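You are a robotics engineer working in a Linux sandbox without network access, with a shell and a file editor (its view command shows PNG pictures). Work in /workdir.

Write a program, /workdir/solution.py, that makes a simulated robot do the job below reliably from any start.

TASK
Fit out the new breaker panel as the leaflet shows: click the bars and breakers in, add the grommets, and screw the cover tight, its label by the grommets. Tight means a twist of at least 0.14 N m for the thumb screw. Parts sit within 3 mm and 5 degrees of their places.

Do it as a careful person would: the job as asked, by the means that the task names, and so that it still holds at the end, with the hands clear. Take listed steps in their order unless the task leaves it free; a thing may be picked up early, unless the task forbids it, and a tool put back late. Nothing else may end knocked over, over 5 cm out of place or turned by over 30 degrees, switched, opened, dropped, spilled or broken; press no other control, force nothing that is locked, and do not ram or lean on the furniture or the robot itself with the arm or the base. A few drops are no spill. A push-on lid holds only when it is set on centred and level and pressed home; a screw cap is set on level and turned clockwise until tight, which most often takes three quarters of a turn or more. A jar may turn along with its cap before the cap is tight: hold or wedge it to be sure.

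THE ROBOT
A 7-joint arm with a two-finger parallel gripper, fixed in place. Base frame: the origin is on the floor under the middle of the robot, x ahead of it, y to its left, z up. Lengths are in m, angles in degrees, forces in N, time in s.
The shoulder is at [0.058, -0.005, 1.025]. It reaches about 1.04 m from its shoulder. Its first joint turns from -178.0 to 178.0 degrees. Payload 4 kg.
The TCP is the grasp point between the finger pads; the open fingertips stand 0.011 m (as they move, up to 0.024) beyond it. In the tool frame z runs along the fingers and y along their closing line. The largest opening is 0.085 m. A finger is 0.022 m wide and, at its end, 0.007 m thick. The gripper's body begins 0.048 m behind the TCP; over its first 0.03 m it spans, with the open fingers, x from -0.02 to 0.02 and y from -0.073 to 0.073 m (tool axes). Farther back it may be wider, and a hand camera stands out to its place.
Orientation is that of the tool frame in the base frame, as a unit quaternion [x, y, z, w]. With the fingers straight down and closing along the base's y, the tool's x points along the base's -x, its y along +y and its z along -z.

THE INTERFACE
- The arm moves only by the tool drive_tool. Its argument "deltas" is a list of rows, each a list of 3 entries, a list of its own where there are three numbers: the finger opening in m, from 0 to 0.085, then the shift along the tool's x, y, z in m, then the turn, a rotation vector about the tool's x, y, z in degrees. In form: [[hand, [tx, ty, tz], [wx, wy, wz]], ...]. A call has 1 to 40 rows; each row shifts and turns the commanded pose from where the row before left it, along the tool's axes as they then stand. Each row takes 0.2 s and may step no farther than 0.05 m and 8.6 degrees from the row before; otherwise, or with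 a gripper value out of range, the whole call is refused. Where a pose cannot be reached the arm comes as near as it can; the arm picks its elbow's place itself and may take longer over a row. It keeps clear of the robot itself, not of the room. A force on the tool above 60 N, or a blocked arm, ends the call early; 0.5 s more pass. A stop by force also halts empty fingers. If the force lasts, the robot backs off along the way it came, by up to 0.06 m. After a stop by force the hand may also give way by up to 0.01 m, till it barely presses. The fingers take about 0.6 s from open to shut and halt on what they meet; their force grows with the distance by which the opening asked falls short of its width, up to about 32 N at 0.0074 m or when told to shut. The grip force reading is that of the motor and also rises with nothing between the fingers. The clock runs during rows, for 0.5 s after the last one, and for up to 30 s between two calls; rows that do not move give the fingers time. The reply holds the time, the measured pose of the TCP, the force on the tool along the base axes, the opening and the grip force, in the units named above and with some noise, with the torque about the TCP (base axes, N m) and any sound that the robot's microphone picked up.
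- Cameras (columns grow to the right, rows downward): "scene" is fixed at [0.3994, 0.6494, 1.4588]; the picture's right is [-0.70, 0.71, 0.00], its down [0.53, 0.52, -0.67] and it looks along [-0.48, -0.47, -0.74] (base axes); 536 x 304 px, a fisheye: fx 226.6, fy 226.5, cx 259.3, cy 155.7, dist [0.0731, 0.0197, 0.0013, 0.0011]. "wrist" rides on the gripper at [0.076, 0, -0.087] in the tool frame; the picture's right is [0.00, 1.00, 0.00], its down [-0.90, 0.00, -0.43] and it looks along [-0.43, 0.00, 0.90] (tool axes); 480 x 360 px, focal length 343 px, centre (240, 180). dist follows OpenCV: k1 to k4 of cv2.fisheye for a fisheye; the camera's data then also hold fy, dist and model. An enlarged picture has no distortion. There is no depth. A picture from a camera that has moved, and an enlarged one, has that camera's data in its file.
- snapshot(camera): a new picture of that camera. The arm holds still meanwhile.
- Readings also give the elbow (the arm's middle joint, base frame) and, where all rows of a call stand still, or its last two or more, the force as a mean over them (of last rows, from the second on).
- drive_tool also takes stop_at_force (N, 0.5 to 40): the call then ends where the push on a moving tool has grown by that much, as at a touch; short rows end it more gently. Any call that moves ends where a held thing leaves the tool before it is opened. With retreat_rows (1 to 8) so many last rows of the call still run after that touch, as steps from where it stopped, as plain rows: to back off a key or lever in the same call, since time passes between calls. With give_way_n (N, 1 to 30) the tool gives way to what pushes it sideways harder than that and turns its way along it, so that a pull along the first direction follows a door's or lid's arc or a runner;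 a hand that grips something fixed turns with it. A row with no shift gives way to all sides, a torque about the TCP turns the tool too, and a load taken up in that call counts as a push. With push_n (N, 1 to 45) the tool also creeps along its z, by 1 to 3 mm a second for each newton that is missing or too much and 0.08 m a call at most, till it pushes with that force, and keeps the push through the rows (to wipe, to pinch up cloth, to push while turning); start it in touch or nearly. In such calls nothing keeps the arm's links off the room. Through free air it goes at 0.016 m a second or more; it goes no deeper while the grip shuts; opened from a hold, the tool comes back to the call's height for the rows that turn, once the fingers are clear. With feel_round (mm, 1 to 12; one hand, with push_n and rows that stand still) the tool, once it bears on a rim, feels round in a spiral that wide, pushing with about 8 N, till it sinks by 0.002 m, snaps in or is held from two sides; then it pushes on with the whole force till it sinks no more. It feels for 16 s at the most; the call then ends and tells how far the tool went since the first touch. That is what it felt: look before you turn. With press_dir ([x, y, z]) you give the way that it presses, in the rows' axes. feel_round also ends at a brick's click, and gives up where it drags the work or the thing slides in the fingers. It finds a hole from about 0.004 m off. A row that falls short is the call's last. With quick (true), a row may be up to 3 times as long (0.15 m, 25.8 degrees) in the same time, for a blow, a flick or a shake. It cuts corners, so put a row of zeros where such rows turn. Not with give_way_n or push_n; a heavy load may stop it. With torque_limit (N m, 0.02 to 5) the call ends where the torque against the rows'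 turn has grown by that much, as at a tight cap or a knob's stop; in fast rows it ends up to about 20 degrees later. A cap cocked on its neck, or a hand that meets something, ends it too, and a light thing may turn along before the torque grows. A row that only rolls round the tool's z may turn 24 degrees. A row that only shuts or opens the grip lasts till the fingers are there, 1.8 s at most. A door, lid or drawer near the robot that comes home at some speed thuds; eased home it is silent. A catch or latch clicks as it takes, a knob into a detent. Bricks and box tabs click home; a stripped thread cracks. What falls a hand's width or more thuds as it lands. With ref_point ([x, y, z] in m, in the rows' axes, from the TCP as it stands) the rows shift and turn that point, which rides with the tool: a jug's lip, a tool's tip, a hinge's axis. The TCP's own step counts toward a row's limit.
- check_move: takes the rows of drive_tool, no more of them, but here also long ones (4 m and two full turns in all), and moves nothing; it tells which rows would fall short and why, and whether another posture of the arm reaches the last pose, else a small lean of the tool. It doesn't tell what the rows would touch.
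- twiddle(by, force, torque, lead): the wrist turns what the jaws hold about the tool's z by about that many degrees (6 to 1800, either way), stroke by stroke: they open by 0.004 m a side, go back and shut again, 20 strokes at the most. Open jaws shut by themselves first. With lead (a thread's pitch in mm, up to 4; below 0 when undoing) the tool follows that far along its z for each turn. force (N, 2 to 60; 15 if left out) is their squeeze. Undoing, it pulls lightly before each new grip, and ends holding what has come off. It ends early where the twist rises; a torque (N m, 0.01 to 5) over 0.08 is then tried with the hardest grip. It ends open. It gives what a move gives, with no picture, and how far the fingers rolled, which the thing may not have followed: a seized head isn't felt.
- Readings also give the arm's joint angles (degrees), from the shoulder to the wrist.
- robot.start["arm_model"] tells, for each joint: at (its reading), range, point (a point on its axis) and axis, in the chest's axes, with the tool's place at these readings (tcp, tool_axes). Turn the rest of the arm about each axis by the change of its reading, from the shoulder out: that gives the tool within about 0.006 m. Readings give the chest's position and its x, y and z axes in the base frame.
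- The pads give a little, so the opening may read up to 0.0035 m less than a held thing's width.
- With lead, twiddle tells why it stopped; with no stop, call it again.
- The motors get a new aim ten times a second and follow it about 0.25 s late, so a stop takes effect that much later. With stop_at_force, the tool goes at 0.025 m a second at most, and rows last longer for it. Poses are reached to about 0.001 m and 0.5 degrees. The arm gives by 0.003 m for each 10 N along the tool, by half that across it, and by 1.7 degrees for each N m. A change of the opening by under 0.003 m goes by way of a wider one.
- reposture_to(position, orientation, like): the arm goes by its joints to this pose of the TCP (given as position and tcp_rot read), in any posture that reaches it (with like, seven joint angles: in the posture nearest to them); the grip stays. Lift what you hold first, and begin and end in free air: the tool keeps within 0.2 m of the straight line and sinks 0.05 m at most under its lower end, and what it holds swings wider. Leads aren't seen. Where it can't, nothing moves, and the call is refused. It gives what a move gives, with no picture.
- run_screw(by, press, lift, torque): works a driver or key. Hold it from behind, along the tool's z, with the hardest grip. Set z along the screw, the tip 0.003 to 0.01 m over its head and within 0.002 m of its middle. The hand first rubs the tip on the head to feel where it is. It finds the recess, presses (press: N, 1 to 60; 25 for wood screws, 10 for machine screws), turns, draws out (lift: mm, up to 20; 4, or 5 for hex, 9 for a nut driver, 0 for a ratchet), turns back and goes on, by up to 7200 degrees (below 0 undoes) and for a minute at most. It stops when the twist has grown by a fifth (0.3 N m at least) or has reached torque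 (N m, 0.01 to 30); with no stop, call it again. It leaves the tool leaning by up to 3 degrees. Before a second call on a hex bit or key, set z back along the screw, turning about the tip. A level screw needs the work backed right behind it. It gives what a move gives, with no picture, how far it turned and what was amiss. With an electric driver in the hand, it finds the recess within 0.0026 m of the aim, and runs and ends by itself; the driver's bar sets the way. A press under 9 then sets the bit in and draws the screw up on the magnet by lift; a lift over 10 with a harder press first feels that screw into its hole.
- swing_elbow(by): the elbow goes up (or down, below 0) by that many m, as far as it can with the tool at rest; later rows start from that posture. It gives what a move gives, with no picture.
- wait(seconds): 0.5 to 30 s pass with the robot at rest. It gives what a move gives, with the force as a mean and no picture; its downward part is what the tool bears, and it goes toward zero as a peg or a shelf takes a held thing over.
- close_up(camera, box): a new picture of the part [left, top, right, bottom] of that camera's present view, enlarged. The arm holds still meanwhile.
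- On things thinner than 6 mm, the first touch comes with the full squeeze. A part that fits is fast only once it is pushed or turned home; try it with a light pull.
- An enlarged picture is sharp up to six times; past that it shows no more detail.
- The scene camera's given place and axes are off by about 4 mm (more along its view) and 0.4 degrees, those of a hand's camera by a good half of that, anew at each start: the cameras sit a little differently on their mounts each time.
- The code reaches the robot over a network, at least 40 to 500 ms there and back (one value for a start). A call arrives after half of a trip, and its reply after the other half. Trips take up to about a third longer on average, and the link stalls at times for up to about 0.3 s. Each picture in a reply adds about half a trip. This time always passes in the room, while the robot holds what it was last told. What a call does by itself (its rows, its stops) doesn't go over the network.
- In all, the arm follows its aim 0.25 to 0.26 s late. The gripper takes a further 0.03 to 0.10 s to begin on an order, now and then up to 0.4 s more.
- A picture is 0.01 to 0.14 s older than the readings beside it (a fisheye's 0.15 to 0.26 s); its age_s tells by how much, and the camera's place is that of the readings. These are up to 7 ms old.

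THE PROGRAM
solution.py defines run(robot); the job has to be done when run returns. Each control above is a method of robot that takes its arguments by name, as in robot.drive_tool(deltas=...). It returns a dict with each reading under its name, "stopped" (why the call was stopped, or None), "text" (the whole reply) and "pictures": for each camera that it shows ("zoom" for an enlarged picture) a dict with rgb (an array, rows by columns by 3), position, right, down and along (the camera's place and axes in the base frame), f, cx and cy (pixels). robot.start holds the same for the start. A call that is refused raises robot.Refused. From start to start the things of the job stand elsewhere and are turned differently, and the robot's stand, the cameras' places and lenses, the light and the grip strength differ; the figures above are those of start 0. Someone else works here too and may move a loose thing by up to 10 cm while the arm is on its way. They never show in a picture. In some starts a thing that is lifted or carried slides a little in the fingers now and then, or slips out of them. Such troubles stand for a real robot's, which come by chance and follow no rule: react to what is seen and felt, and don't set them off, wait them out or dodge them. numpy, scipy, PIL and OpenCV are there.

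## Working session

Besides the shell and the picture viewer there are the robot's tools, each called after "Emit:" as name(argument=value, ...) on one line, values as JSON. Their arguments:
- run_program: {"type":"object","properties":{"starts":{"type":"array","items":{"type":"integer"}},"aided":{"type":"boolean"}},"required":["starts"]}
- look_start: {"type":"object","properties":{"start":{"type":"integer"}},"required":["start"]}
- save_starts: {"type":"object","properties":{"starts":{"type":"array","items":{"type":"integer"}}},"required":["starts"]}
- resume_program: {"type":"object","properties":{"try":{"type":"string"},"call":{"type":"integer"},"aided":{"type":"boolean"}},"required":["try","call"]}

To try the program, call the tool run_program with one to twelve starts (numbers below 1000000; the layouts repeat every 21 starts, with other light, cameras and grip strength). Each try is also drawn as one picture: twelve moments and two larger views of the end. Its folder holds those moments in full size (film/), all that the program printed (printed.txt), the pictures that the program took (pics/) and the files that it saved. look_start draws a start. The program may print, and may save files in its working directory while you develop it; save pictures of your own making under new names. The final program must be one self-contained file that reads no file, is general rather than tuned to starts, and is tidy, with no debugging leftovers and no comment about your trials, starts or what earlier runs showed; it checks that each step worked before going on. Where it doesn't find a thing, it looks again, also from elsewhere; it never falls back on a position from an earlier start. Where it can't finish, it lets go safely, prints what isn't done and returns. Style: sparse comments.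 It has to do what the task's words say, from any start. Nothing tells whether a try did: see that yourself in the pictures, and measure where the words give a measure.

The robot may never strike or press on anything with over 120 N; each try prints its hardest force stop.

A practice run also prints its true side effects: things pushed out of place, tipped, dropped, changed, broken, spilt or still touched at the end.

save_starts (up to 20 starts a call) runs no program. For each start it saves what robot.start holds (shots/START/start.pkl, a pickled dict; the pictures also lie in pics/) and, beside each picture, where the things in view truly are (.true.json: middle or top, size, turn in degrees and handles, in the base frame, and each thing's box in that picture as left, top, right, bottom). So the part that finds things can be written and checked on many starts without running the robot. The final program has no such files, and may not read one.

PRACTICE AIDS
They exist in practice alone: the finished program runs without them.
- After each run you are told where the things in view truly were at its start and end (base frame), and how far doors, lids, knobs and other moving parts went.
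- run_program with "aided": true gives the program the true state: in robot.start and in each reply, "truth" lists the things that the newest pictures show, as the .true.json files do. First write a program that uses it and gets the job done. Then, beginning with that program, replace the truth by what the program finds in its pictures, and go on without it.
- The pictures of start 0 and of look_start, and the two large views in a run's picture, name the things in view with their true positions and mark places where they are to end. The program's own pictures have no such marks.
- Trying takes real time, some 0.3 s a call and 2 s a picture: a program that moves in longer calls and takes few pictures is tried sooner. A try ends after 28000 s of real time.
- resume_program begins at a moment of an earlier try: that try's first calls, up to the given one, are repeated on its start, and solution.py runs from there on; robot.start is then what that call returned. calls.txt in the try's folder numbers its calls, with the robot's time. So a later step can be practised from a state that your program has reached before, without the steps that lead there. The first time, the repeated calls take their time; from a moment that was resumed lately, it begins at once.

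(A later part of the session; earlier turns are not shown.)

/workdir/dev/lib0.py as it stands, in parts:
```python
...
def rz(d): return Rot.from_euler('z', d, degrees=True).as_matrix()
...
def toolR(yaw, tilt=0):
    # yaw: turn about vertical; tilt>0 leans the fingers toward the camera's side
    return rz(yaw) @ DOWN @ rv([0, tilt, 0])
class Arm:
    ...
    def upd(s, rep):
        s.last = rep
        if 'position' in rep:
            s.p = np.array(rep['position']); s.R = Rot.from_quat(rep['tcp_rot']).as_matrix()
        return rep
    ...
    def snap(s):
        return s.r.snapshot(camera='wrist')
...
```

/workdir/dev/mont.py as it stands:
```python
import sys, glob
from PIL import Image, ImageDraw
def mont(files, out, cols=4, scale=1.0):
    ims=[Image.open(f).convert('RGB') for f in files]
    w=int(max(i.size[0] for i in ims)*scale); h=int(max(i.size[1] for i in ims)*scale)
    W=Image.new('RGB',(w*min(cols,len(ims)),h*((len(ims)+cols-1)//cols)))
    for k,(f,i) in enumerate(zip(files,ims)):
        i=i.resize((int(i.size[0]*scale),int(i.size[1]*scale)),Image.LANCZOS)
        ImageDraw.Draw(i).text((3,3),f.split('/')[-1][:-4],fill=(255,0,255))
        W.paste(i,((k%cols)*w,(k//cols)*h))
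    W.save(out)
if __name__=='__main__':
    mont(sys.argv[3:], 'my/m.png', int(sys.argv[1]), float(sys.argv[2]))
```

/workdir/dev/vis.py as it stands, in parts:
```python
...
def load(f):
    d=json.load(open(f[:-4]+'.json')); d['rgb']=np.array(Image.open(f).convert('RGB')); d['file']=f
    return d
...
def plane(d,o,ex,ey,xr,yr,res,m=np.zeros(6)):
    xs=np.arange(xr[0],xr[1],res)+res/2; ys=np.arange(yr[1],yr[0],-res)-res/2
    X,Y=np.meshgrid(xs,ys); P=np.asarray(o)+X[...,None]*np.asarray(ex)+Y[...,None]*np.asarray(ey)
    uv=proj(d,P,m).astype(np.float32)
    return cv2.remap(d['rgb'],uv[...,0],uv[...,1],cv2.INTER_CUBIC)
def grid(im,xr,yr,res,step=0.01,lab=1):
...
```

Emit:
run_program(starts=[2], aided=true)

```text
start 2: the program ran to its end; ended at 76 s after 66 calls; force stops 0; side effects: none; picture: runs/006_start2/film.png
truly, at the start (base frame, m): cable grommet middle [0.393, -0.396, 0.752], turned 22.0 degrees; cable grommet middle [0.412, -0.477, 0.752], turned -86.0 degrees; cable grommet middle [0.52, -0.553, 0.752], turned -23.0 degrees; panel cover middle [0.469, -0.753, 0.762], turned 96.0 degrees; neutral bar middle [0.31, -0.25, 0.748], turned -86.0 degrees; ground bar middle [0.391, -0.261, 0.748], turned 112.0 degrees; main breaker middle [0.366, -0.102, 0.775], turned -112.0 degrees; double breaker middle [0.372, -0.015, 0.775], turned 124.0 degrees; breaker middle [0.701, -0.105, 0.775], turned -65.0 degrees; breaker middle [0.485, -0.107, 0.775], turned -96.0 degrees; breaker middle [0.431, 0.098, 0.775], turned 44.0 degrees; breaker middle [0.477, -0.013, 0.775], turned -88.0 degrees; breaker middle [0.614, -0.02, 0.775], turned -92.0 degrees; breaker middle [0.706, -0.006, 0.775], turned -18.0 degrees; breaker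 middle [0.589, -0.128, 0.775], turned 43.0 degrees; breaker middle [0.481, -0.054, 0.775], turned -89.0 degrees
truly, at the end (base frame, m): cable grommet middle [0.393, -0.396, 0.752], turned 22.0 degrees; cable grommet middle [0.412, -0.477, 0.752], turned -86.0 degrees; cable grommet middle [0.52, -0.553, 0.752], turned -23.0 degrees; panel cover middle [0.469, -0.753, 0.762], turned 96.0 degrees; neutral bar middle [0.31, -0.25, 0.748], turned -86.0 degrees; ground bar middle [0.391, -0.261, 0.748], turned 112.0 degrees; main breaker middle [0.366, -0.102, 0.775], turned -112.0 degrees; double breaker middle [0.372, -0.015, 0.775], turned 124.0 degrees; breaker middle [0.701, -0.105, 0.775], turned -65.0 degrees; breaker middle [0.485, -0.107, 0.775], turned -96.0 degrees; breaker middle [0.431, 0.098, 0.775], turned 44.0 degrees; breaker middle [0.477, -0.013, 0.775], turned -88.0 degrees; breaker middle [0.614, -0.02, 0.775], turned -92.0 degrees; breaker middle [0.706, -0.006, 0.775], turned -18.0 degrees; breaker middle [0.589, -0.128, 0.775], turned 43.0 degrees; breaker middle [0.481, -0.054, 0.775], turned -89.0 degrees
[ 0.6 -0.3 18.7] [ 0.11 -0.11  0.34] [0.1, -0.4, 0.1] 0.0602 0.2 None
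go [0.33  0.16  0.775] err [-1.  -0.4 -0.1] 0.28 None [66.0, 39.4, 49.9, 132.7, -59.5, 34.3, -149.3] [-0.4, -0.2, -1.0]
touch 0.044 41.4 [-1.   0.3 21.9] [ 0.   -0.11 -0.23] [-0.2, 0.3, 1.0] 0.0444 0.0 stopped in row 9: the force on the tool changed by as much as was asked; the commanded pose now lies on the row's line, as far along as the tool got
wait 42.5 [-1.   0.3 21.9] [ 0.   -0.11 -0.23] [0.9, 0.7, -0.3] 0.0444 0.2 None
go [0.33  0.16  0.775] err [-1.  -0.3  0.3] 0.26 None [66.1, 39.4, 50.0, 132.7, -59.2, 34.4, -149.6] [1.3, 0.7, -0.5]
touch 0.02 46.9 [ 0.1 -0.5 24.3] [ 0.   -0.11 -0.23] [-0.3, 0.1, 0.1] 0.0205 0.1 stopped in row 7: the force on the tool changed by as much as was asked; the commanded pose now lies on the row's line, as far along as the tool got
wait 47.9 [ 0.1 -0.4 24.3] [ 0.   -0.11 -0.23] [-0.4, -0.1, -0.1] 0.0205 0.0 None
go [0.33  0.16  0.775] err [ 0.   0.4 -1. ] 0.41 None [65.7, 39.8, 49.7, 132.1, -58.7, 35.0, -149.5] [1.2, -0.1, 0.5]
touch 0 52.2 [ 0.2  0.3 24. ] [0.   0.34 0.23] [-0.5, 0.0, 0.6] 0.0 21.3 stopped in row 7: the force on the tool changed by as much as was asked; the commanded pose now lies on the row's line, as far along as the tool got
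wait 53.3 [ 0.3  0.3 24. ] [0.   0.34 0.23] [-0.5, 0.3, 0.0] 0.0 21.0 None
push 54.1 [ 0.3  0.4 24. ] [0.11 0.34 0.23] [-2.5, -0.8, 4.9] 0.0 20.8 None
push 54.9 [ 0.3  0.4 23.9] [0.11 0.23 0.23] [-2.0, -1.4, 12.7] 0.0 21.0 None
push 55.7 [ 0.2  0.3 23.9] [0.23 0.11 0.34] [-2.3, -1.4, 17.5] 0.0 20.8 None
push 56.5 [ 0.2  0.3 23.9] [0.23 0.11 0.34] [-2.1, -2.0, 20.5] 0.0 21.2 None
zero 57.3 [ 0.2  0.3 23.9] [0.23 0.11 0.34] [-2.1, -1.7, 20.3] 0.0 20.7 None
zero 58.1 [ 0.2  0.3 23.9] [0.23 0.11 0.34] [-3.0, -1.1, 19.5] 0.0 21.2 None
go [0.33 0.16 1.04] err [-0.1 -0.8 -9.3] 0.16 None [103.7, 29.2, 107.0, 108.8, -28.1, 81.6, -169.8] [0.9, 0.4, -0.5]
go [ 0.4  -0.05  0.93] err [0.2 1.  1.1] 0.52 None [75.5, 64.1, 95.3, 117.4, -26.8, 57.6, -152.3] [0.6, 0.3, 0.8]
go [ 0.4  -0.05  0.93] err [ 0.2 -0.7 -0.7] 0.33 None [75.8, 63.9, 95.3, 118.3, -27.2, 56.3, -151.8] [0.4, 0.1, -0.7]
go [ 0.4  -0.05  0.93] err [ 0.2  0.8 -0.3] 0.18 None [71.7, 43.4, 72.1, 117.7, 2.4, 50.0, -95.7] [0.9, -0.7, 0.1]
go [ 0.4  -0.05  0.93] err [0.2 0.1 0.9] 0.31 None [72.0, 43.8, 72.4, 117.7, 2.5, 50.0, -96.0] [-0.5, 1.1, -0.4]
go [ 0.4  -0.05  0.93] err [-0.5 -0.4  0. ] 0.22 None [71.7, 43.4, 72.3, 117.9, 2.4, 49.8, -95.8] [-0.6, -0.9, 0.0]
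```

```bash
cd /workdir; head -27 runs/006_start2/printed.txt | cut -c1-110; python3 - <<'EOF'
import sys; sys.path.insert(0,'/workdir/dev')
from vis import *
import pickle
log=pickle.load(open('runs/006_start2/hand.pkl','rb'))
T=[]
for r,z in log:
    p=np.array(r['position']); R=Rot.from_quat(r['tcp_rot']).as_matrix()
    v=p-z['position']
    ex=R[:,0] if abs(v@R[:,1])>abs(v@R[:,0]) else R[:,1]
    xr=(-.09,.11); yr=(-.04,.2); res=0.0006
    im=grid(plane(z,p,ex,-R[:,2],xr,yr,res),xr,yr,res,0.02); T.append(im)
Image.fromarray(np.hstack(T[1:])).save('my/m.png')
EOF
```

```text
post [ 0.4  -0.12  0.95] err [0.3 0.7 0.4] None [-2.0, 13.8, 21.5, 110.6, -6.1, 56.7, -153.7]
wait 3.3 [0.5 0.3 0.2] [ 0.11  0.11 -0.11] [-0.1, 1.1, 0.2] 0.0852 0.0 None
wait 4.4 [0.5 0.3 0.3] [ 0.11  0.11 -0.11] [-0.4, 0.4, -0.5] 0.0852 0.2 None
zero 5.2 [0.5 0.3 0.2] [ 0.11  0.11 -0.11] [0.2, 0.5, 0.5] 0.0852 0.0 None
zero 6.0 [0.5 0.3 0.2] [ 0.11  0.11 -0.11] [0.5, -0.1, 0.0] 0.0852 0.0 None
zero 6.8 [0.5 0.3 0.3] [ 0.11  0.11 -0.11] [-0.2, 0.2, 0.0] 0.0852 0.0 None
corr 7.6 [-0.5 -0.9  0. ] [ 0.11  0.11 -0.11] [0.2, -0.7, -1.4] 0.0852 0.1 None
corr 8.3 [ 0.2  0.7 -1.1] [-0.34  0.    0.46] [0.4, 0.8, 0.2] 0.0852 0.0 None
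corr 9.1 [-0.1 -0.5  0.4] [ 0.23 -0.34 -0.11] [-0.9, -0.4, 0.0] 0.0852 0.0 None
corr 9.9 [ 0.2 -0.4  0.5] [ 0.11  0.11 -0.11] [0.5, -0.6, -0.9] 0.0852 0.1 None
corr 10.7 [-1.1  0.8 -0.7] [-0.34  0.   -0.11] [-1.0, -0.5, 0.5] 0.0852 0.0 None
corr 11.5 [ 1.2 -0.7  0.6] [ 0.11  0.11 -0.11] [0.0, -0.1, -0.4] 0.0852 0.0 None
1mm 12.3 [ 1.1 -0.6 -0.5] [ 0.11  0.11 -0.11] [-0.8, 0.9, 0.0] 0.0852 0.1 None
1mm 13.1 [ 1.  -0.6 -1.8] [ 0.11  0.11 -0.11] [0.4, 0.3, 0.3] 0.0852 0.0 None
1mm 13.9 [ 0.9  0.8 -2.9] [ 0.11  0.11 -0.11] [0.4, 0.7, -0.1] 0.0852 0.0 None
1mm 14.7 [ 0.9 -0.6 -3.9] [ 0.11  0.11 -0.11] [-0.6, -0.7, -0.2] 0.0852 0.1 None
1mm f 15.5 [ 1.   0.7 -5. ] [ 0.11  0.11 -0.11] [0.1, -1.2, -0.1] 0.0852 0.1 None
1mm f 16.3 [ 1.1 -0.6 -5.7] [ 0.11  0.11 -0.11] [0.9, 0.4, -0.7] 0.0852 0.0 None
1mm f 17.0 [ 1.  -0.4 -5.8] [ 0.11  0.11 -0.11] [-0.2, -0.4, -0.3] 0.0852 0.2 None
20mm 18.0 [  0.5  -0.6 -26.5] [ 0.11  0.11 -0.11] [-0.6, -0.1, 0.0] 0.0852 0.0 None
20mm 19.0 [  0.9   0.3 -46.3] [0.11 0.11 0.  ] [0.4, -0.3, -0.1] 0.0852 0.0 None
20mm 20.0 [  1.1   0.  -67.3] [ 0.11  0.11 -0.11] [0.4, 0.4, 0.2] 0.0852 0.0 None
wait 21.1 [  1.1   0.1 -66.9] [ 0.11  0.11 -0.11] [-0.2, -0.9, -0.4] 0.0852 0.0 None
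go [0.33 0.12 0.95] err [-1.8  1.6 -1.9] 0.47 None [95.0, 18.1, 88.1, 122.5, -21.1, 58.4, -175.4] [0.0, 0.3, -
go [0.33  0.16  0.775] err [-0.3 -1.9 -0.1] 0.49 None [65.9, 39.9, 50.5, 132.2, -58.7, 35.5, -149.5] [0.8, 0.0
touch 0.085 30.0 [-0.8 -0.6 10.9] [ 0.    0.34 -0.23] [0.2, 0.4, 0.7] 0.0852 0.1 stopped in row 15: the force 
wait 31.1 [-0.8 -0.6 10.9] [ 0.    0.34 -0.23] [0.3, 0.3, 0.6] 0.0852 0.5 None
```

View /workdir/my/m.png

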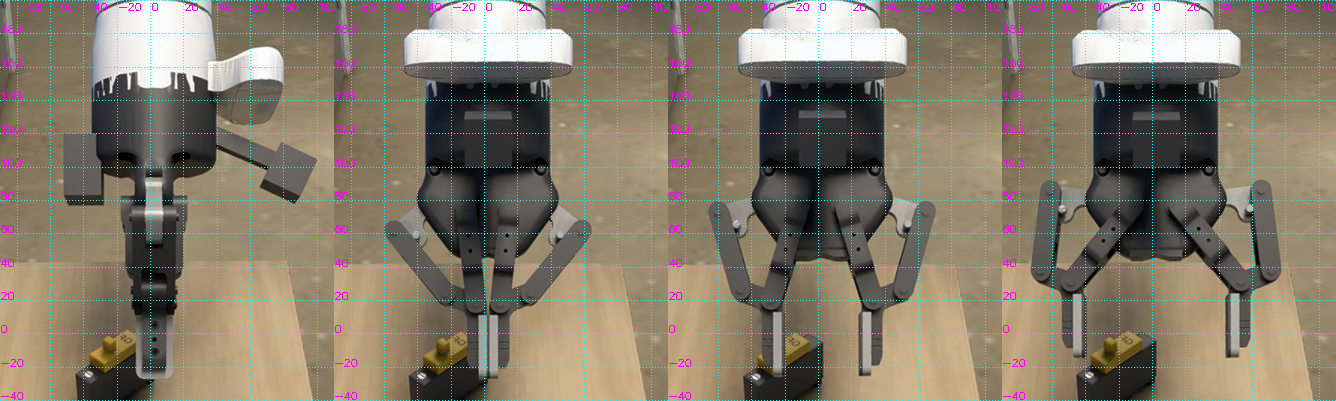

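```bash
cd /workdir; cat > dev/lib1.py <<'EOF'
LOG=open('log.txt','w')
def print(*a):
    LOG.write(' '.join(map(str,a))+'\n'); LOG.flush()
Z=[0,0,0]
def tip(w): return np.interp(w,[0,0.01,0.02,0.044,0.06,0.085],[0.024,0.0244,0.0243,0.0219,0.0187,0.0109])
class Arm2(Arm):
    def __init__(s,r):
        super().__init__(r); s.cp=s.p.copy(); s.cR=s.R.copy()
    def post(s,p,R,**kw):
        r=super().post(p,R,**kw); s.cp=np.array(p,float); s.cR=R; return r
    def mv(s,p,R=None,grip=None,step=0.045,still=0,tag='',free=True,**kw):
        R=s.cR if R is None else R; p=np.array(p,float)
        if grip is not None: s.grip=grip
        rows=s.rows(p,R,s.cp,s.cR,step=step)+[[s.grip,Z,Z]]*still
        r=s.upd(s.r.drive_tool(deltas=rows,**kw))
        if r['stopped']:
            d=p-s.cp; n=np.linalg.norm(d)
            s.cp=s.cp+d/n*((s.p-s.cp)@d/n) if n>0 else s.cp
        else: s.cp=p; s.cR=R
        if tag is not None: s.show(tag,p,R)
        return r
    def show(s,tag,p=None,R=None):
        r=s.last; p=s.cp if p is None else p; R=s.cR if R is None else R
        extra={k:v for k,v in r.items() if k not in ('stopped','text','t','position','tcp_rot','wrist_force','moment','gripper_width','grip_force','joint angles','elbow',"joints allow a turn about the tool's z of",'chest position','chest axes','pictures','truth')}
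        print(tag,'z %.1f'%((s.p[2]-0.74)*1000),'e',np.round((s.p-p)*1000,1),np.round(Rot.from_matrix(s.R@R.T).as_rotvec(degrees=True),1),'F',r['wrist_force'],r['moment'],'w',r['gripper_width'],r['grip_force'],(r['stopped'] or '')[:60],extra or '')
    def fine(s,p,R=None,tol=0.0004):
        s.mv(p,R,still=1,tag=None); R=s.cR
        for i in range(5):
            e=np.array(p)-s.p
            if np.linalg.norm(e[:2])<tol: break
            s.mv(s.cp+e*0.5,still=1,tag=None)
        s.show('fine %d'%i,np.array(p),R)
EOF
cat > dev/e4.py <<'EOF'
def run(robot):
    a = Arm2(robot)
    O=np.array([0.5398,-0.35,0.74]); B=rz(-90)
    p=np.array([0.55,-0.4,0.95]); R=toolR(0)
    a.post(p,R,like=[-35,30,0,80,0,70,-120])
    for ax in (0,1):
        out=[]
        for k in (1,2,3,4,5,6,5,4,3,2,1,0,0.5,0,0.5,0):
            a.mv(p+np.eye(3)[ax]*k*0.0004,tag=None); out.append(np.round((a.p-a.cp)*1000,1).tolist())
        print(out)
    # neutral bar: closing across it
    R=toolR(90+4); P=np.array([0.31,-0.25,0.74+0.007+tip(0.012)])
    a.mv(P+[0,0,0.12],R,grip=0.03); a.fine(P+[0,0,0.03]); a.mv(a.cp-[0,0,0.03],step=0.01)
    a.mv(a.cp,grip=0.0,still=2,tag='shut'); a.mv(a.cp+[0,0,0.12],still=2,tag='lift'); a.snap()
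    R=toolR(90); P=O+B@[0,0.065,0.032+0.007+tip(0.012)]
    a.mv(P+[0,0,0.09],R); a.fine(P+[0,0,0.015]); a.snap()
    a.mv(a.cp-[0,0,0.02],step=0.002,stop_at_force=3,still=0,tag='touch')
    for i in range(12):
        a.mv(a.cp-[0,0,0.001],still=2,tag='push')
    a.snap()
    a.mv(a.cp+[0,0,0.009],still=2,tag='back')
    for i in range(3): a.mv(a.cp+[0,0,0.002],still=2,tag='pull')
    a.mv(a.cp-[0,0,0.003],still=2,tag='back')
    a.mv(a.cp,grip=0.02,still=2,tag='open'); a.mv(a.cp+[0,0,0.12]); a.snap()
    # main breaker by the ends of its nose
    R=toolR(-112+180); P=np.array([0.366,-0.102,0.74+0.0505+tip(0.044)])
    a.mv(P+[0,0,0.12],R,grip=0.058); a.snap(); a.fine(P+[0,0,0.03]); a.mv(a.cp-[0,0,0.03],step=0.01)
    a.mv(a.cp,grip=0.0,still=2,tag='shut'); a.mv(a.cp+[0,0,0.10],still=2,tag='lift'); a.snap()
    R=toolR(-90); P=O+B@[-0.095,0,0.015+0.0505+tip(0.044)]
    a.mv(P+[0,0,0.09],R); a.fine(P+[0,0,0.015]); a.snap()
    a.mv(a.cp-[0,0,0.025],step=0.002,stop_at_force=3,still=0,tag='touch')
    for i in range(14):
        a.mv(a.cp-[0,0,0.001],still=2,tag='push')
    a.snap()
    a.mv(a.cp+[0,0,0.009],still=2,tag='back')
    for i in range(3): a.mv(a.cp+[0,0,0.002],still=2,tag='pull')
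    a.mv(a.cp-[0,0,0.003],still=2,tag='back')
    a.mv(a.cp,grip=0.055,still=2,tag='open'); a.mv(a.cp+[0,0,0.12]); a.snap()
EOF
cat dev/lib0.py dev/lib1.py dev/e4.py > solution.py
```

```text
(no output)
```

Emit:
run_program(starts=[2], aided=true)

```text
start 2: the program ran to its end; ended at 119 s after 107 calls; force stops 0; side effects: none; picture: runs/007_start2/film.png
truly, at the start (base frame, m): cable grommet middle [0.393, -0.396, 0.752], turned 22.0 degrees; cable grommet middle [0.412, -0.477, 0.752], turned -86.0 degrees; cable grommet middle [0.52, -0.553, 0.752], turned -23.0 degrees; panel cover middle [0.469, -0.753, 0.762], turned 96.0 degrees; neutral bar middle [0.31, -0.25, 0.748], turned -86.0 degrees; ground bar middle [0.391, -0.261, 0.748], turned 112.0 degrees; main breaker middle [0.366, -0.102, 0.775], turned -112.0 degrees; double breaker middle [0.372, -0.015, 0.775], turned 124.0 degrees; breaker middle [0.701, -0.105, 0.775], turned -65.0 degrees; breaker middle [0.485, -0.107, 0.775], turned -96.0 degrees; breaker middle [0.431, 0.098, 0.775], turned 44.0 degrees; breaker middle [0.477, -0.013, 0.775], turned -88.0 degrees; breaker middle [0.614, -0.02, 0.775], turned -92.0 degrees; breaker middle [0.706, -0.006, 0.775], turned -18.0 degrees; breaker middle [0.589, -0.128, 0.775], turned 43.0 degrees; breaker middle [0.481, -0.054, 0.775], turned -89.0 degrees
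truly, at the end (base frame, m): cable grommet middle [0.393, -0.396, 0.752], turned 22.0 degrees; cable grommet middle [0.412, -0.477, 0.752], turned -86.0 degrees; cable grommet middle [0.52, -0.553, 0.752], turned -23.0 degrees; panel cover middle [0.469, -0.753, 0.762], turned 96.0 degrees; neutral bar middle [0.605, -0.35, 0.78], turned -90.0 degrees; ground bar middle [0.391, -0.261, 0.748], turned 112.0 degrees; main breaker middle [0.468, -0.331, 0.81], turned -180.0 degrees; double breaker middle [0.372, -0.015, 0.775], turned 124.0 degrees; breaker middle [0.701, -0.105, 0.775], turned -65.0 degrees; breaker middle [0.485, -0.107, 0.775], turned -96.0 degrees; breaker middle [0.431, 0.098, 0.775], turned 44.0 degrees; breaker middle [0.477, -0.013, 0.775], turned -88.0 degrees; breaker middle [0.614, -0.02, 0.775], turned -92.0 degrees; breaker middle [0.706, -0.006, 0.775], turned -18.0 degrees; breaker middle [0.589, -0.128, 0.775], turned 43.0 degrees; breaker middle [0.481, -0.054, 0.775], turned -89.0 degrees
```

```bash
cd /workdir; cat runs/007*/log.txt | cut -c1-420; python3 dev/mont.py 5 0.7 $(ls runs/007*/pics/*_wrist.png | tail -n +2)
```

```text
post [ 0.55 -0.4   0.95] err [0.  0.1 0. ] None [-27.6, 51.3, 32.8, 48.3, -25.1, 85.7, -128.5]
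[[-0.3, 0.3, 0.0], [0.1, 0.4, -0.2], [-0.3, 0.4, -0.2], [0.4, -0.6, -0.3], [0.0, -0.5, -0.1], [-0.3, -0.5, -0.1], [0.1, -0.4, -0.1], [-0.5, -0.6, -0.2], [0.0, -0.6, -0.1], [0.4, -0.6, -0.2], [-0.4, 0.4, 0.0], [0.0, 0.3, -0.1], [-0.2, 0.3, -0.2], [0.0, 0.3, -0.1], [-0.2, 0.3, -0.1], [0.1, -0.8, -0.1]]
[[0.2, -1.1, -0.2], [0.0, -0.4, 0.0], [0.1, 0.2, 0.0], [0.0, -0.4, 0.1], [-0.1, 0.6, -0.1], [-0.1, 0.1, 0.0], [-0.1, 0.4, -0.1], [-1.1, -0.6, 0.1], [-1.0, 0.0, 0.1], [-1.0, 0.4, 0.1], [-1.0, -0.2, -0.2], [-1.0, 0.3, -0.2], [-1.0, 0.1, -0.1], [-1.0, 0.3, -0.2], [-1.0, 0.1, -0.2], [-1.0, 0.3, -0.2]]
 z 152.0 e [0.2 1.5 0.6] [ 0.  -0.3  0.1] F [0.3, -0.1, -0.2] [0.0, -0.02, -0.02] w 0.0305 0.1  
fine 1 z 61.2 e [-0.2 -0.3 -0.2] [ 0.1 -0.1 -0. ] F [-0.3, -0.1, 0.1] [0.02, 0.02, 0.01] w 0.0305 0.0  
 z 31.0 e [ 0.  -0.   0.6] [ 0.1 -0.1 -0. ] F [0.0, -0.4, -0.7] [-0.01, 0.0, 0.0] w 0.0305 0.0  
shut z 31.3 e [ 0.2 -0.1  0.9] [ 0.1 -0.1 -0. ] F [0.2, 0.9, -0.4] [-0.04, -0.06, 0.01] w 0.012 26.0  {'mean force': [0.12, -0.14, 0.16]}
lift z 152.0 e [ 0.1 -0.2  1.6] [ 0.1 -0.1 -0. ] F [-0.4, -0.2, -0.2] [0.03, 0.02, -0.01] w 0.012 25.8  {'mean force': [-0.09, 0.17, 0.68]}
 z 152.6 e [ 1.5 -1.1 -0.8] [ 0.2 -0.1  0.2] F [-0.6, 0.2, -0.3] [-0.02, 0.0, 0.01] w 0.012 25.6  
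fine 2 z 78.6 e [0.1 0.3 0.2] [ 0.2 -0.1  0.2] F [-0.2, -0.2, -0.4] [0.01, 0.0, 0.0] w 0.012 25.8  
touch z 63.2 e [ 0.5 -0.9  3.5] [ 0.2 -0.2  0.2] F [0.5, -0.5, -0.1] [-0.01, -0.09, 0.02] w 0.012 25.7 stopped in row 11: the force on the tool changed by as much  {'heard': 'snap', 'stopped in row 11': "the force on the tool changed by as much as was asked; the commanded pose now lies on the row's line, as far along as the tool got"}
push z 63.2 e [ 0.5 -0.9  1. ] [ 0.2 -0.2  0.2] F [-0.7, 0.0, -0.5] [-0.03, -0.07, -0.01] w 0.012 25.9  {'mean force': [-0.5, -0.11, -0.03]}
push z 63.2 e [ 0.5 -0.9  2. ] [ 0.2 -0.2  0.2] F [-1.6, -0.4, 2.4] [-0.04, -0.02, -0.02] w 0.012 25.8  {'mean force': [-0.99, 0.32, 2.39]}
push z 63.2 e [ 0.5 -0.9  3. ] [ 0.2 -0.2  0.2] F [-1.3, 1.1, 3.6] [-0.02, 0.0, -0.02] w 0.012 25.5  {'mean force': [-1.12, 0.52, 4.02]}
push z 63.2 e [ 0.4 -0.9  4. ] [ 0.1 -0.2  0.2] F [-0.2, 1.0, 4.6] [0.0, 0.04, -0.04] w 0.012 26.1  {'mean force': [0.26, 0.84, 4.65]}
push z 63.2 e [ 0.4 -0.9  5. ] [ 0.2 -0.3  0.2] F [-0.4, -0.1, 7.4] [0.01, 0.06, -0.02] w 0.012 25.3  {'mean force': [-0.45, 1.13, 6.08]}
push z 63.2 e [ 0.5 -0.9  6. ] [ 0.2 -0.2  0.2] F [-2.7, 2.3, 8.0] [0.06, 0.05, -0.04] w 0.012 25.9  {'mean force': [-3.28, 1.7, 8.21]}
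push z 63.2 e [ 0.5 -0.9  7. ] [ 0.1 -0.2  0.2] F [-2.2, 0.4, 9.4] [0.03, 0.09, -0.01] w 0.012 26.1  {'mean force': [-2.61, 0.6, 9.26]}
push z 63.2 e [ 0.5 -0.9  8. ] [ 0.2 -0.2  0.2] F [-4.1, 2.6, 10.9] [0.06, 0.11, -0.04] w 0.012 25.8  {'mean force': [-3.54, 2.39, 10.58]}
push z 63.1 e [ 0.5 -0.9  8.9] [ 0.2 -0.2  0.2] F [-4.3, 2.4, 11.2] [0.05, 0.14, -0.01] w 0.012 26.2  {'mean force': [-4.01, 2.56, 12.81]}
push z 63.1 e [ 0.5 -0.9  9.9] [ 0.2 -0.2  0.2] F [-3.6, 2.7, 14.5] [0.07, 0.11, -0.03] w 0.012 25.9  {'mean force': [-4.8, 2.86, 13.97]}
push z 63.1 e [ 0.5 -0.9 10.9] [ 0.2 -0.2  0.2] F [-5.3, 3.3, 15.0] [0.07, 0.12, -0.04] w 0.012 25.6  {'mean force': [-5.32, 3.08, 15.22]}
push z 63.1 e [ 0.4 -0.9 11.9] [ 0.1 -0.2  0.2] F [-4.1, 3.2, 15.6] [0.08, 0.11, -0.03] w 0.012 25.8  {'mean force': [-4.1, 3.44, 15.95]}
back z 63.1 e [ 0.4 -0.9  2.9] [ 0.1 -0.2  0.2] F [-0.4, 1.5, 4.1] [0.03, -0.03, -0.02] w 0.012 25.9  {'mean force': [-0.01, 0.89, 4.71]}
pull z 63.1 e [ 0.5 -0.9  0.9] [ 0.2 -0.3  0.2] F [-0.9, 0.7, 2.0] [0.0, -0.06, 0.0] w 0.012 25.7  {'mean force': [-0.85, 0.56, 2.43]}
pull z 63.1 e [ 0.4 -0.9 -1.1] [ 0.1 -0.2  0.2] F [3.2, 0.1, -2.4] [-0.02, -0.09, -0.04] w 0.012 25.9  {'mean force': [2.22, -0.76, -2.28]}
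pull z 63.1 e [ 0.4 -0.9 -3.1] [ 0.1 -0.2  0.2] F [4.2, -3.4, -5.5] [-0.07, -0.12, 0.02] w 0.012 25.7  {'mean force': [4.69, -3.1, -6.0]}
back z 63.1 e [ 0.4 -0.9 -0.1] [ 0.1 -0.2  0.2] F [2.0, -1.8, -0.6] [-0.05, -0.08, 0.01] w 0.012 25.9  {'mean force': [1.16, -2.45, -1.46]}
open z 63.3 e [0.4 0.5 0.1] [ 0.2 -0.   0.2] F [-0.1, 1.5, 0.0] [0.01, 0.02, 0.01] w 0.0202 0.1  {'mean force': [0.41, -0.7, -0.3]}
 z 183.0 e [ 1.9 -0.1 -0.2] [-0.  -0.2  0.2] F [-0.7, 0.2, -1.0] [0.0, 0.01, 0.01] w 0.0202 0.0  
 z 192.5 e [-0.7  1.1  0.1] [-0.3 -0.2 -0. ] F [0.7, 0.0, 0.1] [0.03, 0.02, 0.0] w 0.0579 0.2  
fine 1 z 101.9 e [ 0.1 -0.2 -0.5] [-0.3 -0.2  0.1] F [1.3, 1.2, -0.7] [0.0, 0.03, 0.01] w 0.0579 0.1  
 z 73.9 e [0.3 1.4 1.1] [-0.3 -0.  -0. ] F [-0.1, 0.3, -0.6] [0.0, -0.03, 0.01] w 0.0579 0.0  
shut z 73.3 e [0.1 1.  0.5] [-0.3 -0.  -0. ] F [0.1, 0.0, -0.1] [0.08, 0.02, 0.01] w 0.0441 26.2  {'mean force': [0.53, -0.18, 0.11]}
lift z 173.6 e [-0.3 -0.7  0.8] [-0.3 -0.2 -0. ] F [0.4, -0.8, -2.8] [0.01, -0.01, 0.01] w 0.0441 25.6  {'mean force': [0.12, -0.15, -1.36]}
 z 178.8 e [-32.5  30.    1.4] [-0.1 -0.1 29.7] F [0.2, 0.4, -0.4] [-0.06, 0.01, 0.01] w 0.0 21.6 stopped in row 18: the held thing left the tool; the command {'stopped in row 18': 'the held thing left the tool; the commanded pose is now the measured one'}
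fine 4 z 103.4 e [-146.1 -352.7    1. ] [  -0.    -0.  -128.3] F [-0.6, -1.1, -0.7] [0.0, -0.01, 0.02] w 0.0 21.5  
touch z 80.0 e [-482.1 -527.2    2.9] [  -0.    -0.2 -128.3] F [0.3, 0.3, 0.9] [0.02, 0.02, 0.01] w 0.0 21.0  
push z 78.2 e [-482.3 -527.2    2.1] [  -0.    -0.2 -128.3] F [0.4, -0.3, -0.8] [-0.01, 0.02, 0.02] w 0.0 20.9  {'mean force': [-0.47, 0.13, 0.04]}
push z 77.4 e [-482.8 -528.1    2.3] [  -0.    -0.2 -128.3] F [0.3, 0.0, 0.4] [-0.04, 0.03, 0.02] w 0.0 21.1  {'mean force': [0.05, 0.09, -0.24]}
push z 76.2 e [-482.9 -528.2    2.1] [  -0.    -0.2 -128.3] F [0.4, -0.1, 0.3] [-0.01, -0.02, -0.01] w 0.0 20.9  {'mean force': [0.12, 0.01, 0.14]}
push z 75.1 e [-481.9 -528.2    2. ] [  -0.    -0.2 -128.3] F [0.5, -1.0, 0.3] [-0.03, 0.0, 0.01] w 0.0 20.5  {'mean force': [-0.09, 0.21, -0.03]}
push z 74.2 e [-481.8 -527.9    2.1] [  -0.    -0.2 -128.3] F [0.8, 0.0, -0.4] [0.0, -0.02, -0.02] w 0.0 20.6  {'mean force': [-0.05, -0.16, 0.12]}
push z 73.2 e [-481.8 -527.9    2.1] [  -0.    -0.2 -128.3] F [-0.7, -1.0, 0.7] [0.03, 0.01, -0.01] w 0.0 21.1  {'mean force': [-0.13, 0.23, 0.23]}
push z 72.0 e [-481.9 -528.1    1.9] [  -0.    -0.2 -128.3] F [-0.7, 0.0, -0.8] [0.01, 0.01, -0.01] w 0.0 20.7  {'mean force': [0.0, 0.35, -0.18]}
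push z 70.9 e [-482.  -527.9    1.8] [  -0.    -0.2 -128.3] F [-0.4, 0.9, -0.2] [0.01, 0.03, 0.03] w 0.0 21.3  {'mean force': [-0.13, 0.18, -0.27]}
push z 70.0 e [-482.1 -527.9    1.9] [  -0.    -0.2 -128.3] F [-1.1, 0.0, 0.0] [0.02, -0.02, 0.02] w 0.0 20.8  {'mean force': [0.04, 0.01, 0.0]}
push z 68.6 e [-482.1 -527.9    1.5] [  -0.    -0.2 -128.3] F [0.1, 0.0, -0.1] [0.0, -0.03, 0.0] w 0.0 21.3  {'mean force': [-0.08, 0.18, 0.17]}
push z 67.7 e [-482.2 -527.8    1.6] [  -0.    -0.2 -128.3] F [0.6, -0.1, 1.1] [-0.01, 0.01, 0.0] w 0.0 20.8  {'mean force': [-0.09, 0.16, -0.11]}
push z 66.5 e [-482.4 -527.8    1.4] [  -0.    -0.2 -128.3] F [1.1, 0.3, 0.2] [0.0, 0.0, 0.03] w 0.0 21.2  {'mean force': [0.09, -0.47, -0.24]}
push z 65.6 e [-482.4 -527.6    1.5] [  -0.    -0.2 -128.3] F [0.2, -0.4, -0.3] [-0.02, -0.02, -0.01] w 0.0 21.1  {'mean force': [0.2, 0.17, 0.01]}
push z 64.6 e [-482.4 -527.9    1.5] [  -0.    -0.2 -128.3] F [-0.5, -1.0, 0.9] [0.01, -0.01, -0.01] w 0.0 21.3  {'mean force': [0.09, 0.08, -0.08]}
back z 74.0 e [-482.2 -527.8    1.9] [  -0.    -0.2 -128.3] F [0.1, 0.1, -0.8] [-0.03, -0.02, -0.01] w 0.0 20.8  {'mean force': [0.11, -0.02, 0.32]}
pull z 74.9 e [-482.  -527.6    0.8] [  -0.    -0.2 -128.3] F [0.2, 0.3, 0.7] [0.03, 0.03, -0.02] w 0.0 21.2  {'mean force': [0.0, 0.08, 0.12]}
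pull z 77.3 e [-482.1 -527.6    1.2] [  -0.    -0.2 -128.3] F [0.3, -0.3, -0.3] [0.02, 0.0, -0.03] w 0.0 21.0  {'mean force': [-0.24, -0.08, 0.08]}
pull z 79.3 e [-482.  -527.4    1.2] [  -0.    -0.2 -128.3] F [0.8, -0.6, -0.5] [-0.04, -0.06, -0.03] w 0.0 20.8  {'mean force': [0.03, -0.12, 0.2]}
back z 76.7 e [-482.2 -527.4    1.6] [  -0.    -0.2 -128.3] F [-0.6, -1.0, -0.2] [-0.02, 0.02, 0.03] w 0.0 21.3  {'mean force': [-0.21, 0.23, 0.0]}
open z 76.9 e [-482.2 -527.4    1.8] [  -0.    -0.2 -128.3] F [-1.1, -0.9, 0.4] [-0.03, -0.04, -0.03] w 0.0556 0.0  {'mean force': [0.06, -0.04, -0.02]}
 z 196.3 e [-482.6 -527.8    1.2] [-1.000e-01 -1.000e-01 -1.283e+02] F [-0.6, 0.8, -1.3] [0.01, 0.01, -0.02] w 0.0556 0.1  
```

View /workdir/my/m.png

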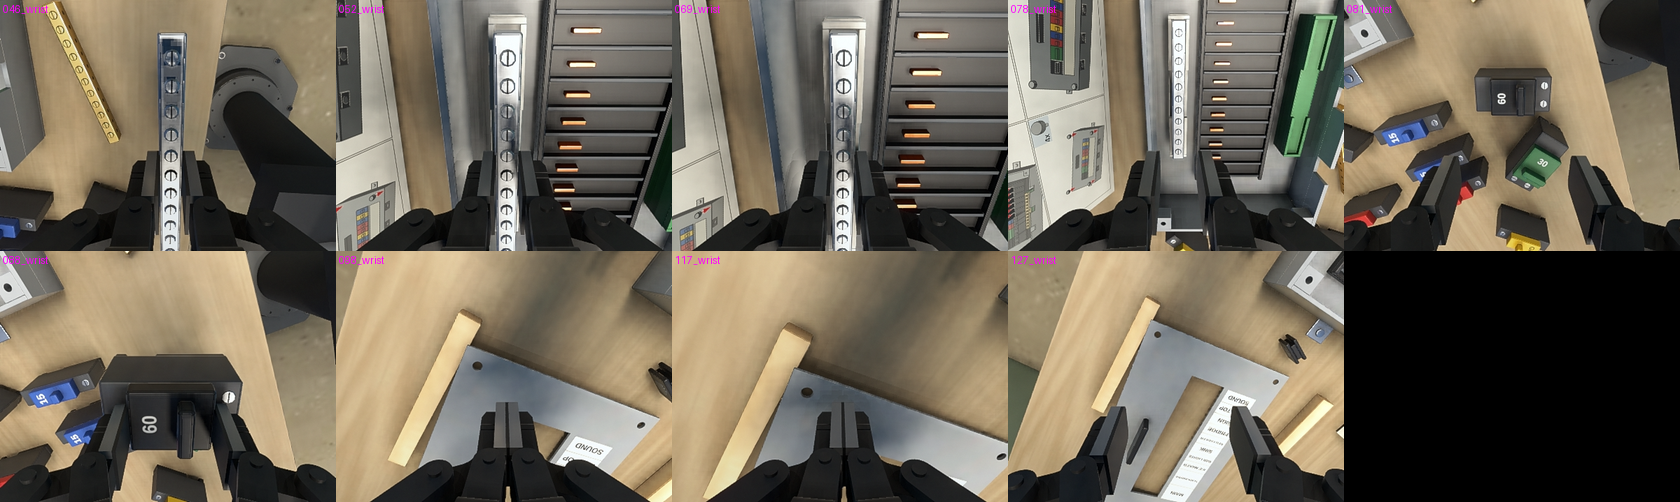

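```bash
cd /workdir; cat > dev/e5.py <<'EOF'
def run(robot):
    a = Arm2(robot)
    p=np.array([0.5,-0.05,1.0]); R=toolR(0)
    a.post(p,R,like=[0,30,0,80,0,70,-90])
    def things():
        return [t for t in a.last['truth'] if 'breaker' in t['name']]
    def near(P):
        return min(things(),key=lambda t:np.linalg.norm(np.subtract(t['centre'],P)))
    a.upd(robot.snapshot(camera='scene')); first=things()
    for k,t0 in enumerate(first*2):
        a.upd(robot.wait(seconds=0.5))
        t=near(t0['centre'])
        if t['tilt']>3 or t['foot_top_z'][0]>0.745: continue
        c=np.array(t['centre']); yaw=t['yaw']%180
        deep=k>=len(first)
        R=toolR(yaw); P=np.array([c[0],c[1],0.74+(0.022+tip(0.076) if deep else 0.0505+tip(0.044))])
        a.mv([P[0],P[1],0.9],R,grip=0.085 if deep else 0.056,tag=None)
        t1=near(c)
        if np.linalg.norm(np.subtract(t1['centre'],c))>0.002:
            print('MOVED',a.last['t'],t,t1); continue
        a.mv(P+[0,0,0.05],tag=None)
        t1=near(c)
        if np.linalg.norm(np.subtract(t1['centre'],c))>0.002:
            print('MOVED2',a.last['t'],t,t1); a.mv([P[0],P[1],0.9],tag=None); continue
        a.mv(P,step=0.015,tag=None,stop_at_force=15)
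        a.mv(a.cp,grip=0.0,still=1,tag=None); rel0=np.array(near(c)['centre'])-a.p; t0=a.last['t']; out=[]; lost=False
        for d in ([0,0,0.09],[0,0.15,0.09],[0.0,0.3,0.09],[0,0.15,0.09],[0,0,0.09]):
            r=a.mv(P+d,tag=None); t1=near(a.p+rel0); rel=np.array(t1['centre'])-a.p-rel0
            if abs(rel).max()>0.0016 or t1['tilt']>1 or abs((t1['yaw']-t['yaw']+180)%360-180)>1.5: out.append((round(r['t']-t0,1),np.round(rel*1000).tolist(),t1['tilt'],t1['yaw']-t['yaw']))
            if r['stopped']: out.append(r['stopped'][:50]); out.append(np.round(a.p-P,3).tolist()); lost=True; a.cp=a.p.copy(); a.cR=a.R.copy(); break
        print(k,'deep' if deep else 'nose',t['name'],t0,a.last['gripper_width'],a.last['grip_force'],out)
        if not lost: a.mv(P,step=0.02,stop_at_force=4,tag=None)
        a.mv(a.cp,grip=0.085 if deep else 0.056,still=1,tag=None); a.mv([a.cp[0],a.cp[1],0.92],tag=None)
EOF
cat dev/lib0.py dev/lib1.py dev/e5.py > solution.py
```

```text
(no output)
```

Emit:
run_program(starts=[2,23,44,65], aided=true)

```text
start 2: the program ran to its end; ended at 366 s after 216 calls; force stops 0; side effects: none; picture: runs/008_start2/film.png
truly, at the start (base frame, m): cable grommet middle [0.393, -0.396, 0.752], turned 22.0 degrees; cable grommet middle [0.412, -0.477, 0.752], turned -86.0 degrees; cable grommet middle [0.52, -0.553, 0.752], turned -23.0 degrees; panel cover middle [0.469, -0.753, 0.762], turned 96.0 degrees; neutral bar middle [0.31, -0.25, 0.748], turned -86.0 degrees; ground bar middle [0.391, -0.261, 0.748], turned 112.0 degrees; main breaker middle [0.366, -0.102, 0.775], turned -112.0 degrees; double breaker middle [0.372, -0.015, 0.775], turned 124.0 degrees; breaker middle [0.701, -0.105, 0.775], turned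 -65.0 degrees; breaker middle [0.485, -0.107, 0.775], turned -96.0 degrees; breaker middle [0.431, 0.098, 0.775], turned 44.0 degrees; breaker middle [0.477, -0.013, 0.775], turned -88.0 degrees; breaker middle [0.614, -0.02, 0.775], turned -92.0 degrees; breaker middle [0.706, -0.006, 0.775], turned -18.0 degrees; breaker middle [0.589, -0.128, 0.775], turned 43.0 degrees; breaker middle [0.481, -0.054, 0.775], turned -89.0 degrees
truly, at the end (base frame, m): cable grommet middle [0.393, -0.396, 0.752], turned 22.0 degrees; cable grommet middle [0.412, -0.477, 0.752], turned -86.0 degrees; cable grommet middle [0.52, -0.553, 0.752], turned -23.0 degrees; panel cover middle [0.469, -0.753, 0.762], turned 96.0 degrees; neutral bar middle [0.31, -0.25, 0.748], turned -86.0 degrees; ground bar middle [0.391, -0.261, 0.748], turned 112.0 degrees; main breaker middle [0.297, -0.123, 0.759], turned -94.0 degrees; double breaker middle [0.455, 0.044, 0.775], turned 125.0 degrees; breaker middle [0.697, 0.122, 0.775], turned -65.0 degrees; breaker middle [0.483, -0.109, 0.775], turned -96.0 degrees; breaker middle [0.406, 0.141, 0.749], turned 40.0 degrees; breaker middle [0.476, -0.012, 0.775], turned -87.0 degrees; breaker middle [0.616, 0.154, 0.775], turned -93.0 degrees; breaker middle [0.702, -0.007, 0.775], turned -18.0 degrees; breaker middle [0.59, -0.126, 0.775], turned 43.0 degrees; breaker middle [0.481, -0.055, 0.775], turned -89.0 degrees

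start 23: the program ran to its end; ended at 500 s after 250 calls; force stops 0; side effects: none; picture: runs/008_start23/film.png
truly, at the start (base frame, m): cable grommet middle [0.393, -0.396, 0.752], turned 22.0 degrees; cable grommet middle [0.412, -0.477, 0.752], turned -86.0 degrees; cable grommet middle [0.52, -0.553, 0.752], turned -23.0 degrees; panel cover middle [0.47, -0.753, 0.762], turned 96.0 degrees; neutral bar middle [0.31, -0.25, 0.748], turned -86.0 degrees; ground bar middle [0.391, -0.261, 0.748], turned 112.0 degrees; main breaker middle [0.366, -0.102, 0.775], turned -112.0 degrees; double breaker middle [0.372, -0.015, 0.775], turned 124.0 degrees; breaker middle [0.701, -0.105, 0.775], turned -65.0 degrees; breaker middle [0.485, -0.107, 0.775], turned -96.0 degrees; breaker middle [0.431, 0.098, 0.775], turned 44.0 degrees; breaker middle [0.477, -0.013, 0.775], turned -88.0 degrees; breaker middle [0.614, -0.02, 0.775], turned -92.0 degrees; breaker middle [0.706, -0.006, 0.775], turned -18.0 degrees; breaker middle [0.589, -0.128, 0.775], turned 43.0 degrees; breaker middle [0.481, -0.054, 0.775], turned -89.0 degrees
truly, at the end (base frame, m): cable grommet middle [0.393, -0.396, 0.752], turned 22.0 degrees; cable grommet middle [0.412, -0.477, 0.752], turned -86.0 degrees; cable grommet middle [0.52, -0.553, 0.752], turned -23.0 degrees; panel cover middle [0.47, -0.753, 0.762], turned 96.0 degrees; neutral bar middle [0.31, -0.25, 0.748], turned -86.0 degrees; ground bar middle [0.391, -0.261, 0.748], turned 112.0 degrees; main breaker middle [0.328, -0.044, 0.775], turned -111.0 degrees; double breaker middle [0.373, 0.198, 0.775], turned 122.0 degrees; breaker middle [0.701, -0.104, 0.775], turned -65.0 degrees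; breaker middle [0.484, -0.106, 0.775], turned -96.0 degrees; breaker middle [0.431, 0.1, 0.775], turned 44.0 degrees; breaker middle [0.477, -0.013, 0.775], turned -87.0 degrees; breaker middle [0.615, -0.021, 0.775], turned -92.0 degrees; breaker middle [0.684, 0.083, 0.749], turned -54.0 degrees; breaker middle [0.587, -0.127, 0.775], turned 43.0 degrees; breaker middle [0.48, -0.052, 0.775], turned -89.0 degrees

start 44: the program ran to its end; ended at 589 s after 262 calls; force stops 0; side effects: none; picture: runs/008_start44/film.png
truly, at the start (base frame, m): cable grommet middle [0.393, -0.396, 0.752], turned 22.0 degrees; cable grommet middle [0.412, -0.477, 0.752], turned -86.0 degrees; cable grommet middle [0.52, -0.553, 0.752], turned -23.0 degrees; panel cover middle [0.469, -0.753, 0.762], turned 96.0 degrees; neutral bar middle [0.31, -0.25, 0.748], turned -86.0 degrees; ground bar middle [0.391, -0.261, 0.748], turned 112.0 degrees; main breaker middle [0.366, -0.102, 0.775], turned -112.0 degrees; double breaker middle [0.372, -0.015, 0.775], turned 124.0 degrees; breaker middle [0.701, -0.105, 0.775], turned -65.0 degrees; breaker middle [0.485, -0.107, 0.775], turned -96.0 degrees; breaker middle [0.431, 0.098, 0.775], turned 44.0 degrees; breaker middle [0.477, -0.013, 0.775], turned -88.0 degrees; breaker middle [0.614, -0.02, 0.775], turned -92.0 degrees; breaker middle [0.706, -0.006, 0.775], turned -18.0 degrees; breaker middle [0.589, -0.128, 0.775], turned 43.0 degrees; breaker middle [0.481, -0.054, 0.775], turned -89.0 degrees
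truly, at the end (base frame, m): cable grommet middle [0.393, -0.396, 0.752], turned 22.0 degrees; cable grommet middle [0.412, -0.477, 0.752], turned -86.0 degrees; cable grommet middle [0.52, -0.553, 0.752], turned -23.0 degrees; panel cover middle [0.469, -0.753, 0.762], turned 96.0 degrees; neutral bar middle [0.31, -0.25, 0.748], turned -86.0 degrees; ground bar middle [0.391, -0.261, 0.748], turned 112.0 degrees; main breaker middle [0.367, -0.102, 0.775], turned -112.0 degrees; double breaker middle [0.37, -0.013, 0.775], turned 124.0 degrees; breaker middle [0.702, -0.105, 0.775], turned -65.0 degrees; breaker middle [0.485, -0.105, 0.775], turned -96.0 degrees; breaker middle [0.43, 0.101, 0.775], turned 44.0 degrees; breaker middle [0.476, -0.014, 0.775], turned -88.0 degrees; breaker middle [0.614, -0.019, 0.775], turned -92.0 degrees; breaker middle [0.706, -0.005, 0.775], turned -18.0 degrees; breaker middle [0.589, -0.128, 0.775], turned 43.0 degrees; breaker middle [0.48, -0.053, 0.775], turned -89.0 degrees

start 65: the program ran to its end; ended at 439 s after 232 calls; force stops 0; side effects: sub breaker4 on the floor; picture: runs/008_start65/film.png
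truly, at the start (base frame, m): cable grommet middle [0.393, -0.396, 0.752], turned 22.0 degrees; cable grommet middle [0.412, -0.477, 0.752], turned -86.0 degrees; cable grommet middle [0.52, -0.553, 0.752], turned -23.0 degrees; panel cover middle [0.469, -0.753, 0.762], turned 96.0 degrees; neutral bar middle [0.31, -0.25, 0.748], turned -86.0 degrees; ground bar middle [0.391, -0.261, 0.748], turned 112.0 degrees; main breaker middle [0.366, -0.102, 0.775], turned -112.0 degrees; double breaker middle [0.372, -0.015, 0.775], turned 124.0 degrees; breaker middle [0.701, -0.105, 0.775], turned -65.0 degrees; breaker middle [0.485, -0.107, 0.775], turned -96.0 degrees; breaker middle [0.431, 0.098, 0.775], turned 44.0 degrees; breaker middle [0.477, -0.013, 0.775], turned -88.0 degrees; breaker middle [0.614, -0.02, 0.775], turned -92.0 degrees; breaker middle [0.706, -0.006, 0.775], turned -18.0 degrees; breaker middle [0.589, -0.128, 0.775], turned 43.0 degrees; breaker middle [0.481, -0.054, 0.775], turned -89.0 degrees
truly, at the end (base frame, m): cable grommet middle [0.393, -0.396, 0.752], turned 22.0 degrees; cable grommet middle [0.412, -0.477, 0.752], turned -86.0 degrees; panel cover middle [0.469, -0.753, 0.762], turned 96.0 degrees; neutral bar middle [0.31, -0.25, 0.748], turned -86.0 degrees; ground bar middle [0.391, -0.261, 0.748], turned 112.0 degrees; main breaker middle [0.366, -0.102, 0.775], turned -112.0 degrees; double breaker middle [0.373, -0.016, 0.775], turned 124.0 degrees; breaker middle [0.72, -0.145, 0.749], turned -69.0 degrees; breaker middle [0.484, -0.107, 0.775], turned -96.0 degrees; breaker middle [0.292, 0.163, 0.009], turned 100.0 degrees; breaker middle [0.476, -0.015, 0.775], turned -88.0 degrees; breaker middle [0.614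, 0.046, 0.775], turned -92.0 degrees; breaker middle [0.708, -0.124, 0.767], turned -90.0 degrees; breaker middle [0.589, -0.126, 0.775], turned 43.0 degrees; breaker middle [0.479, -0.054, 0.775], turned -89.0 degrees; thumb screw middle [0.309, -0.366, 0.754], turned -46.0 degrees
```

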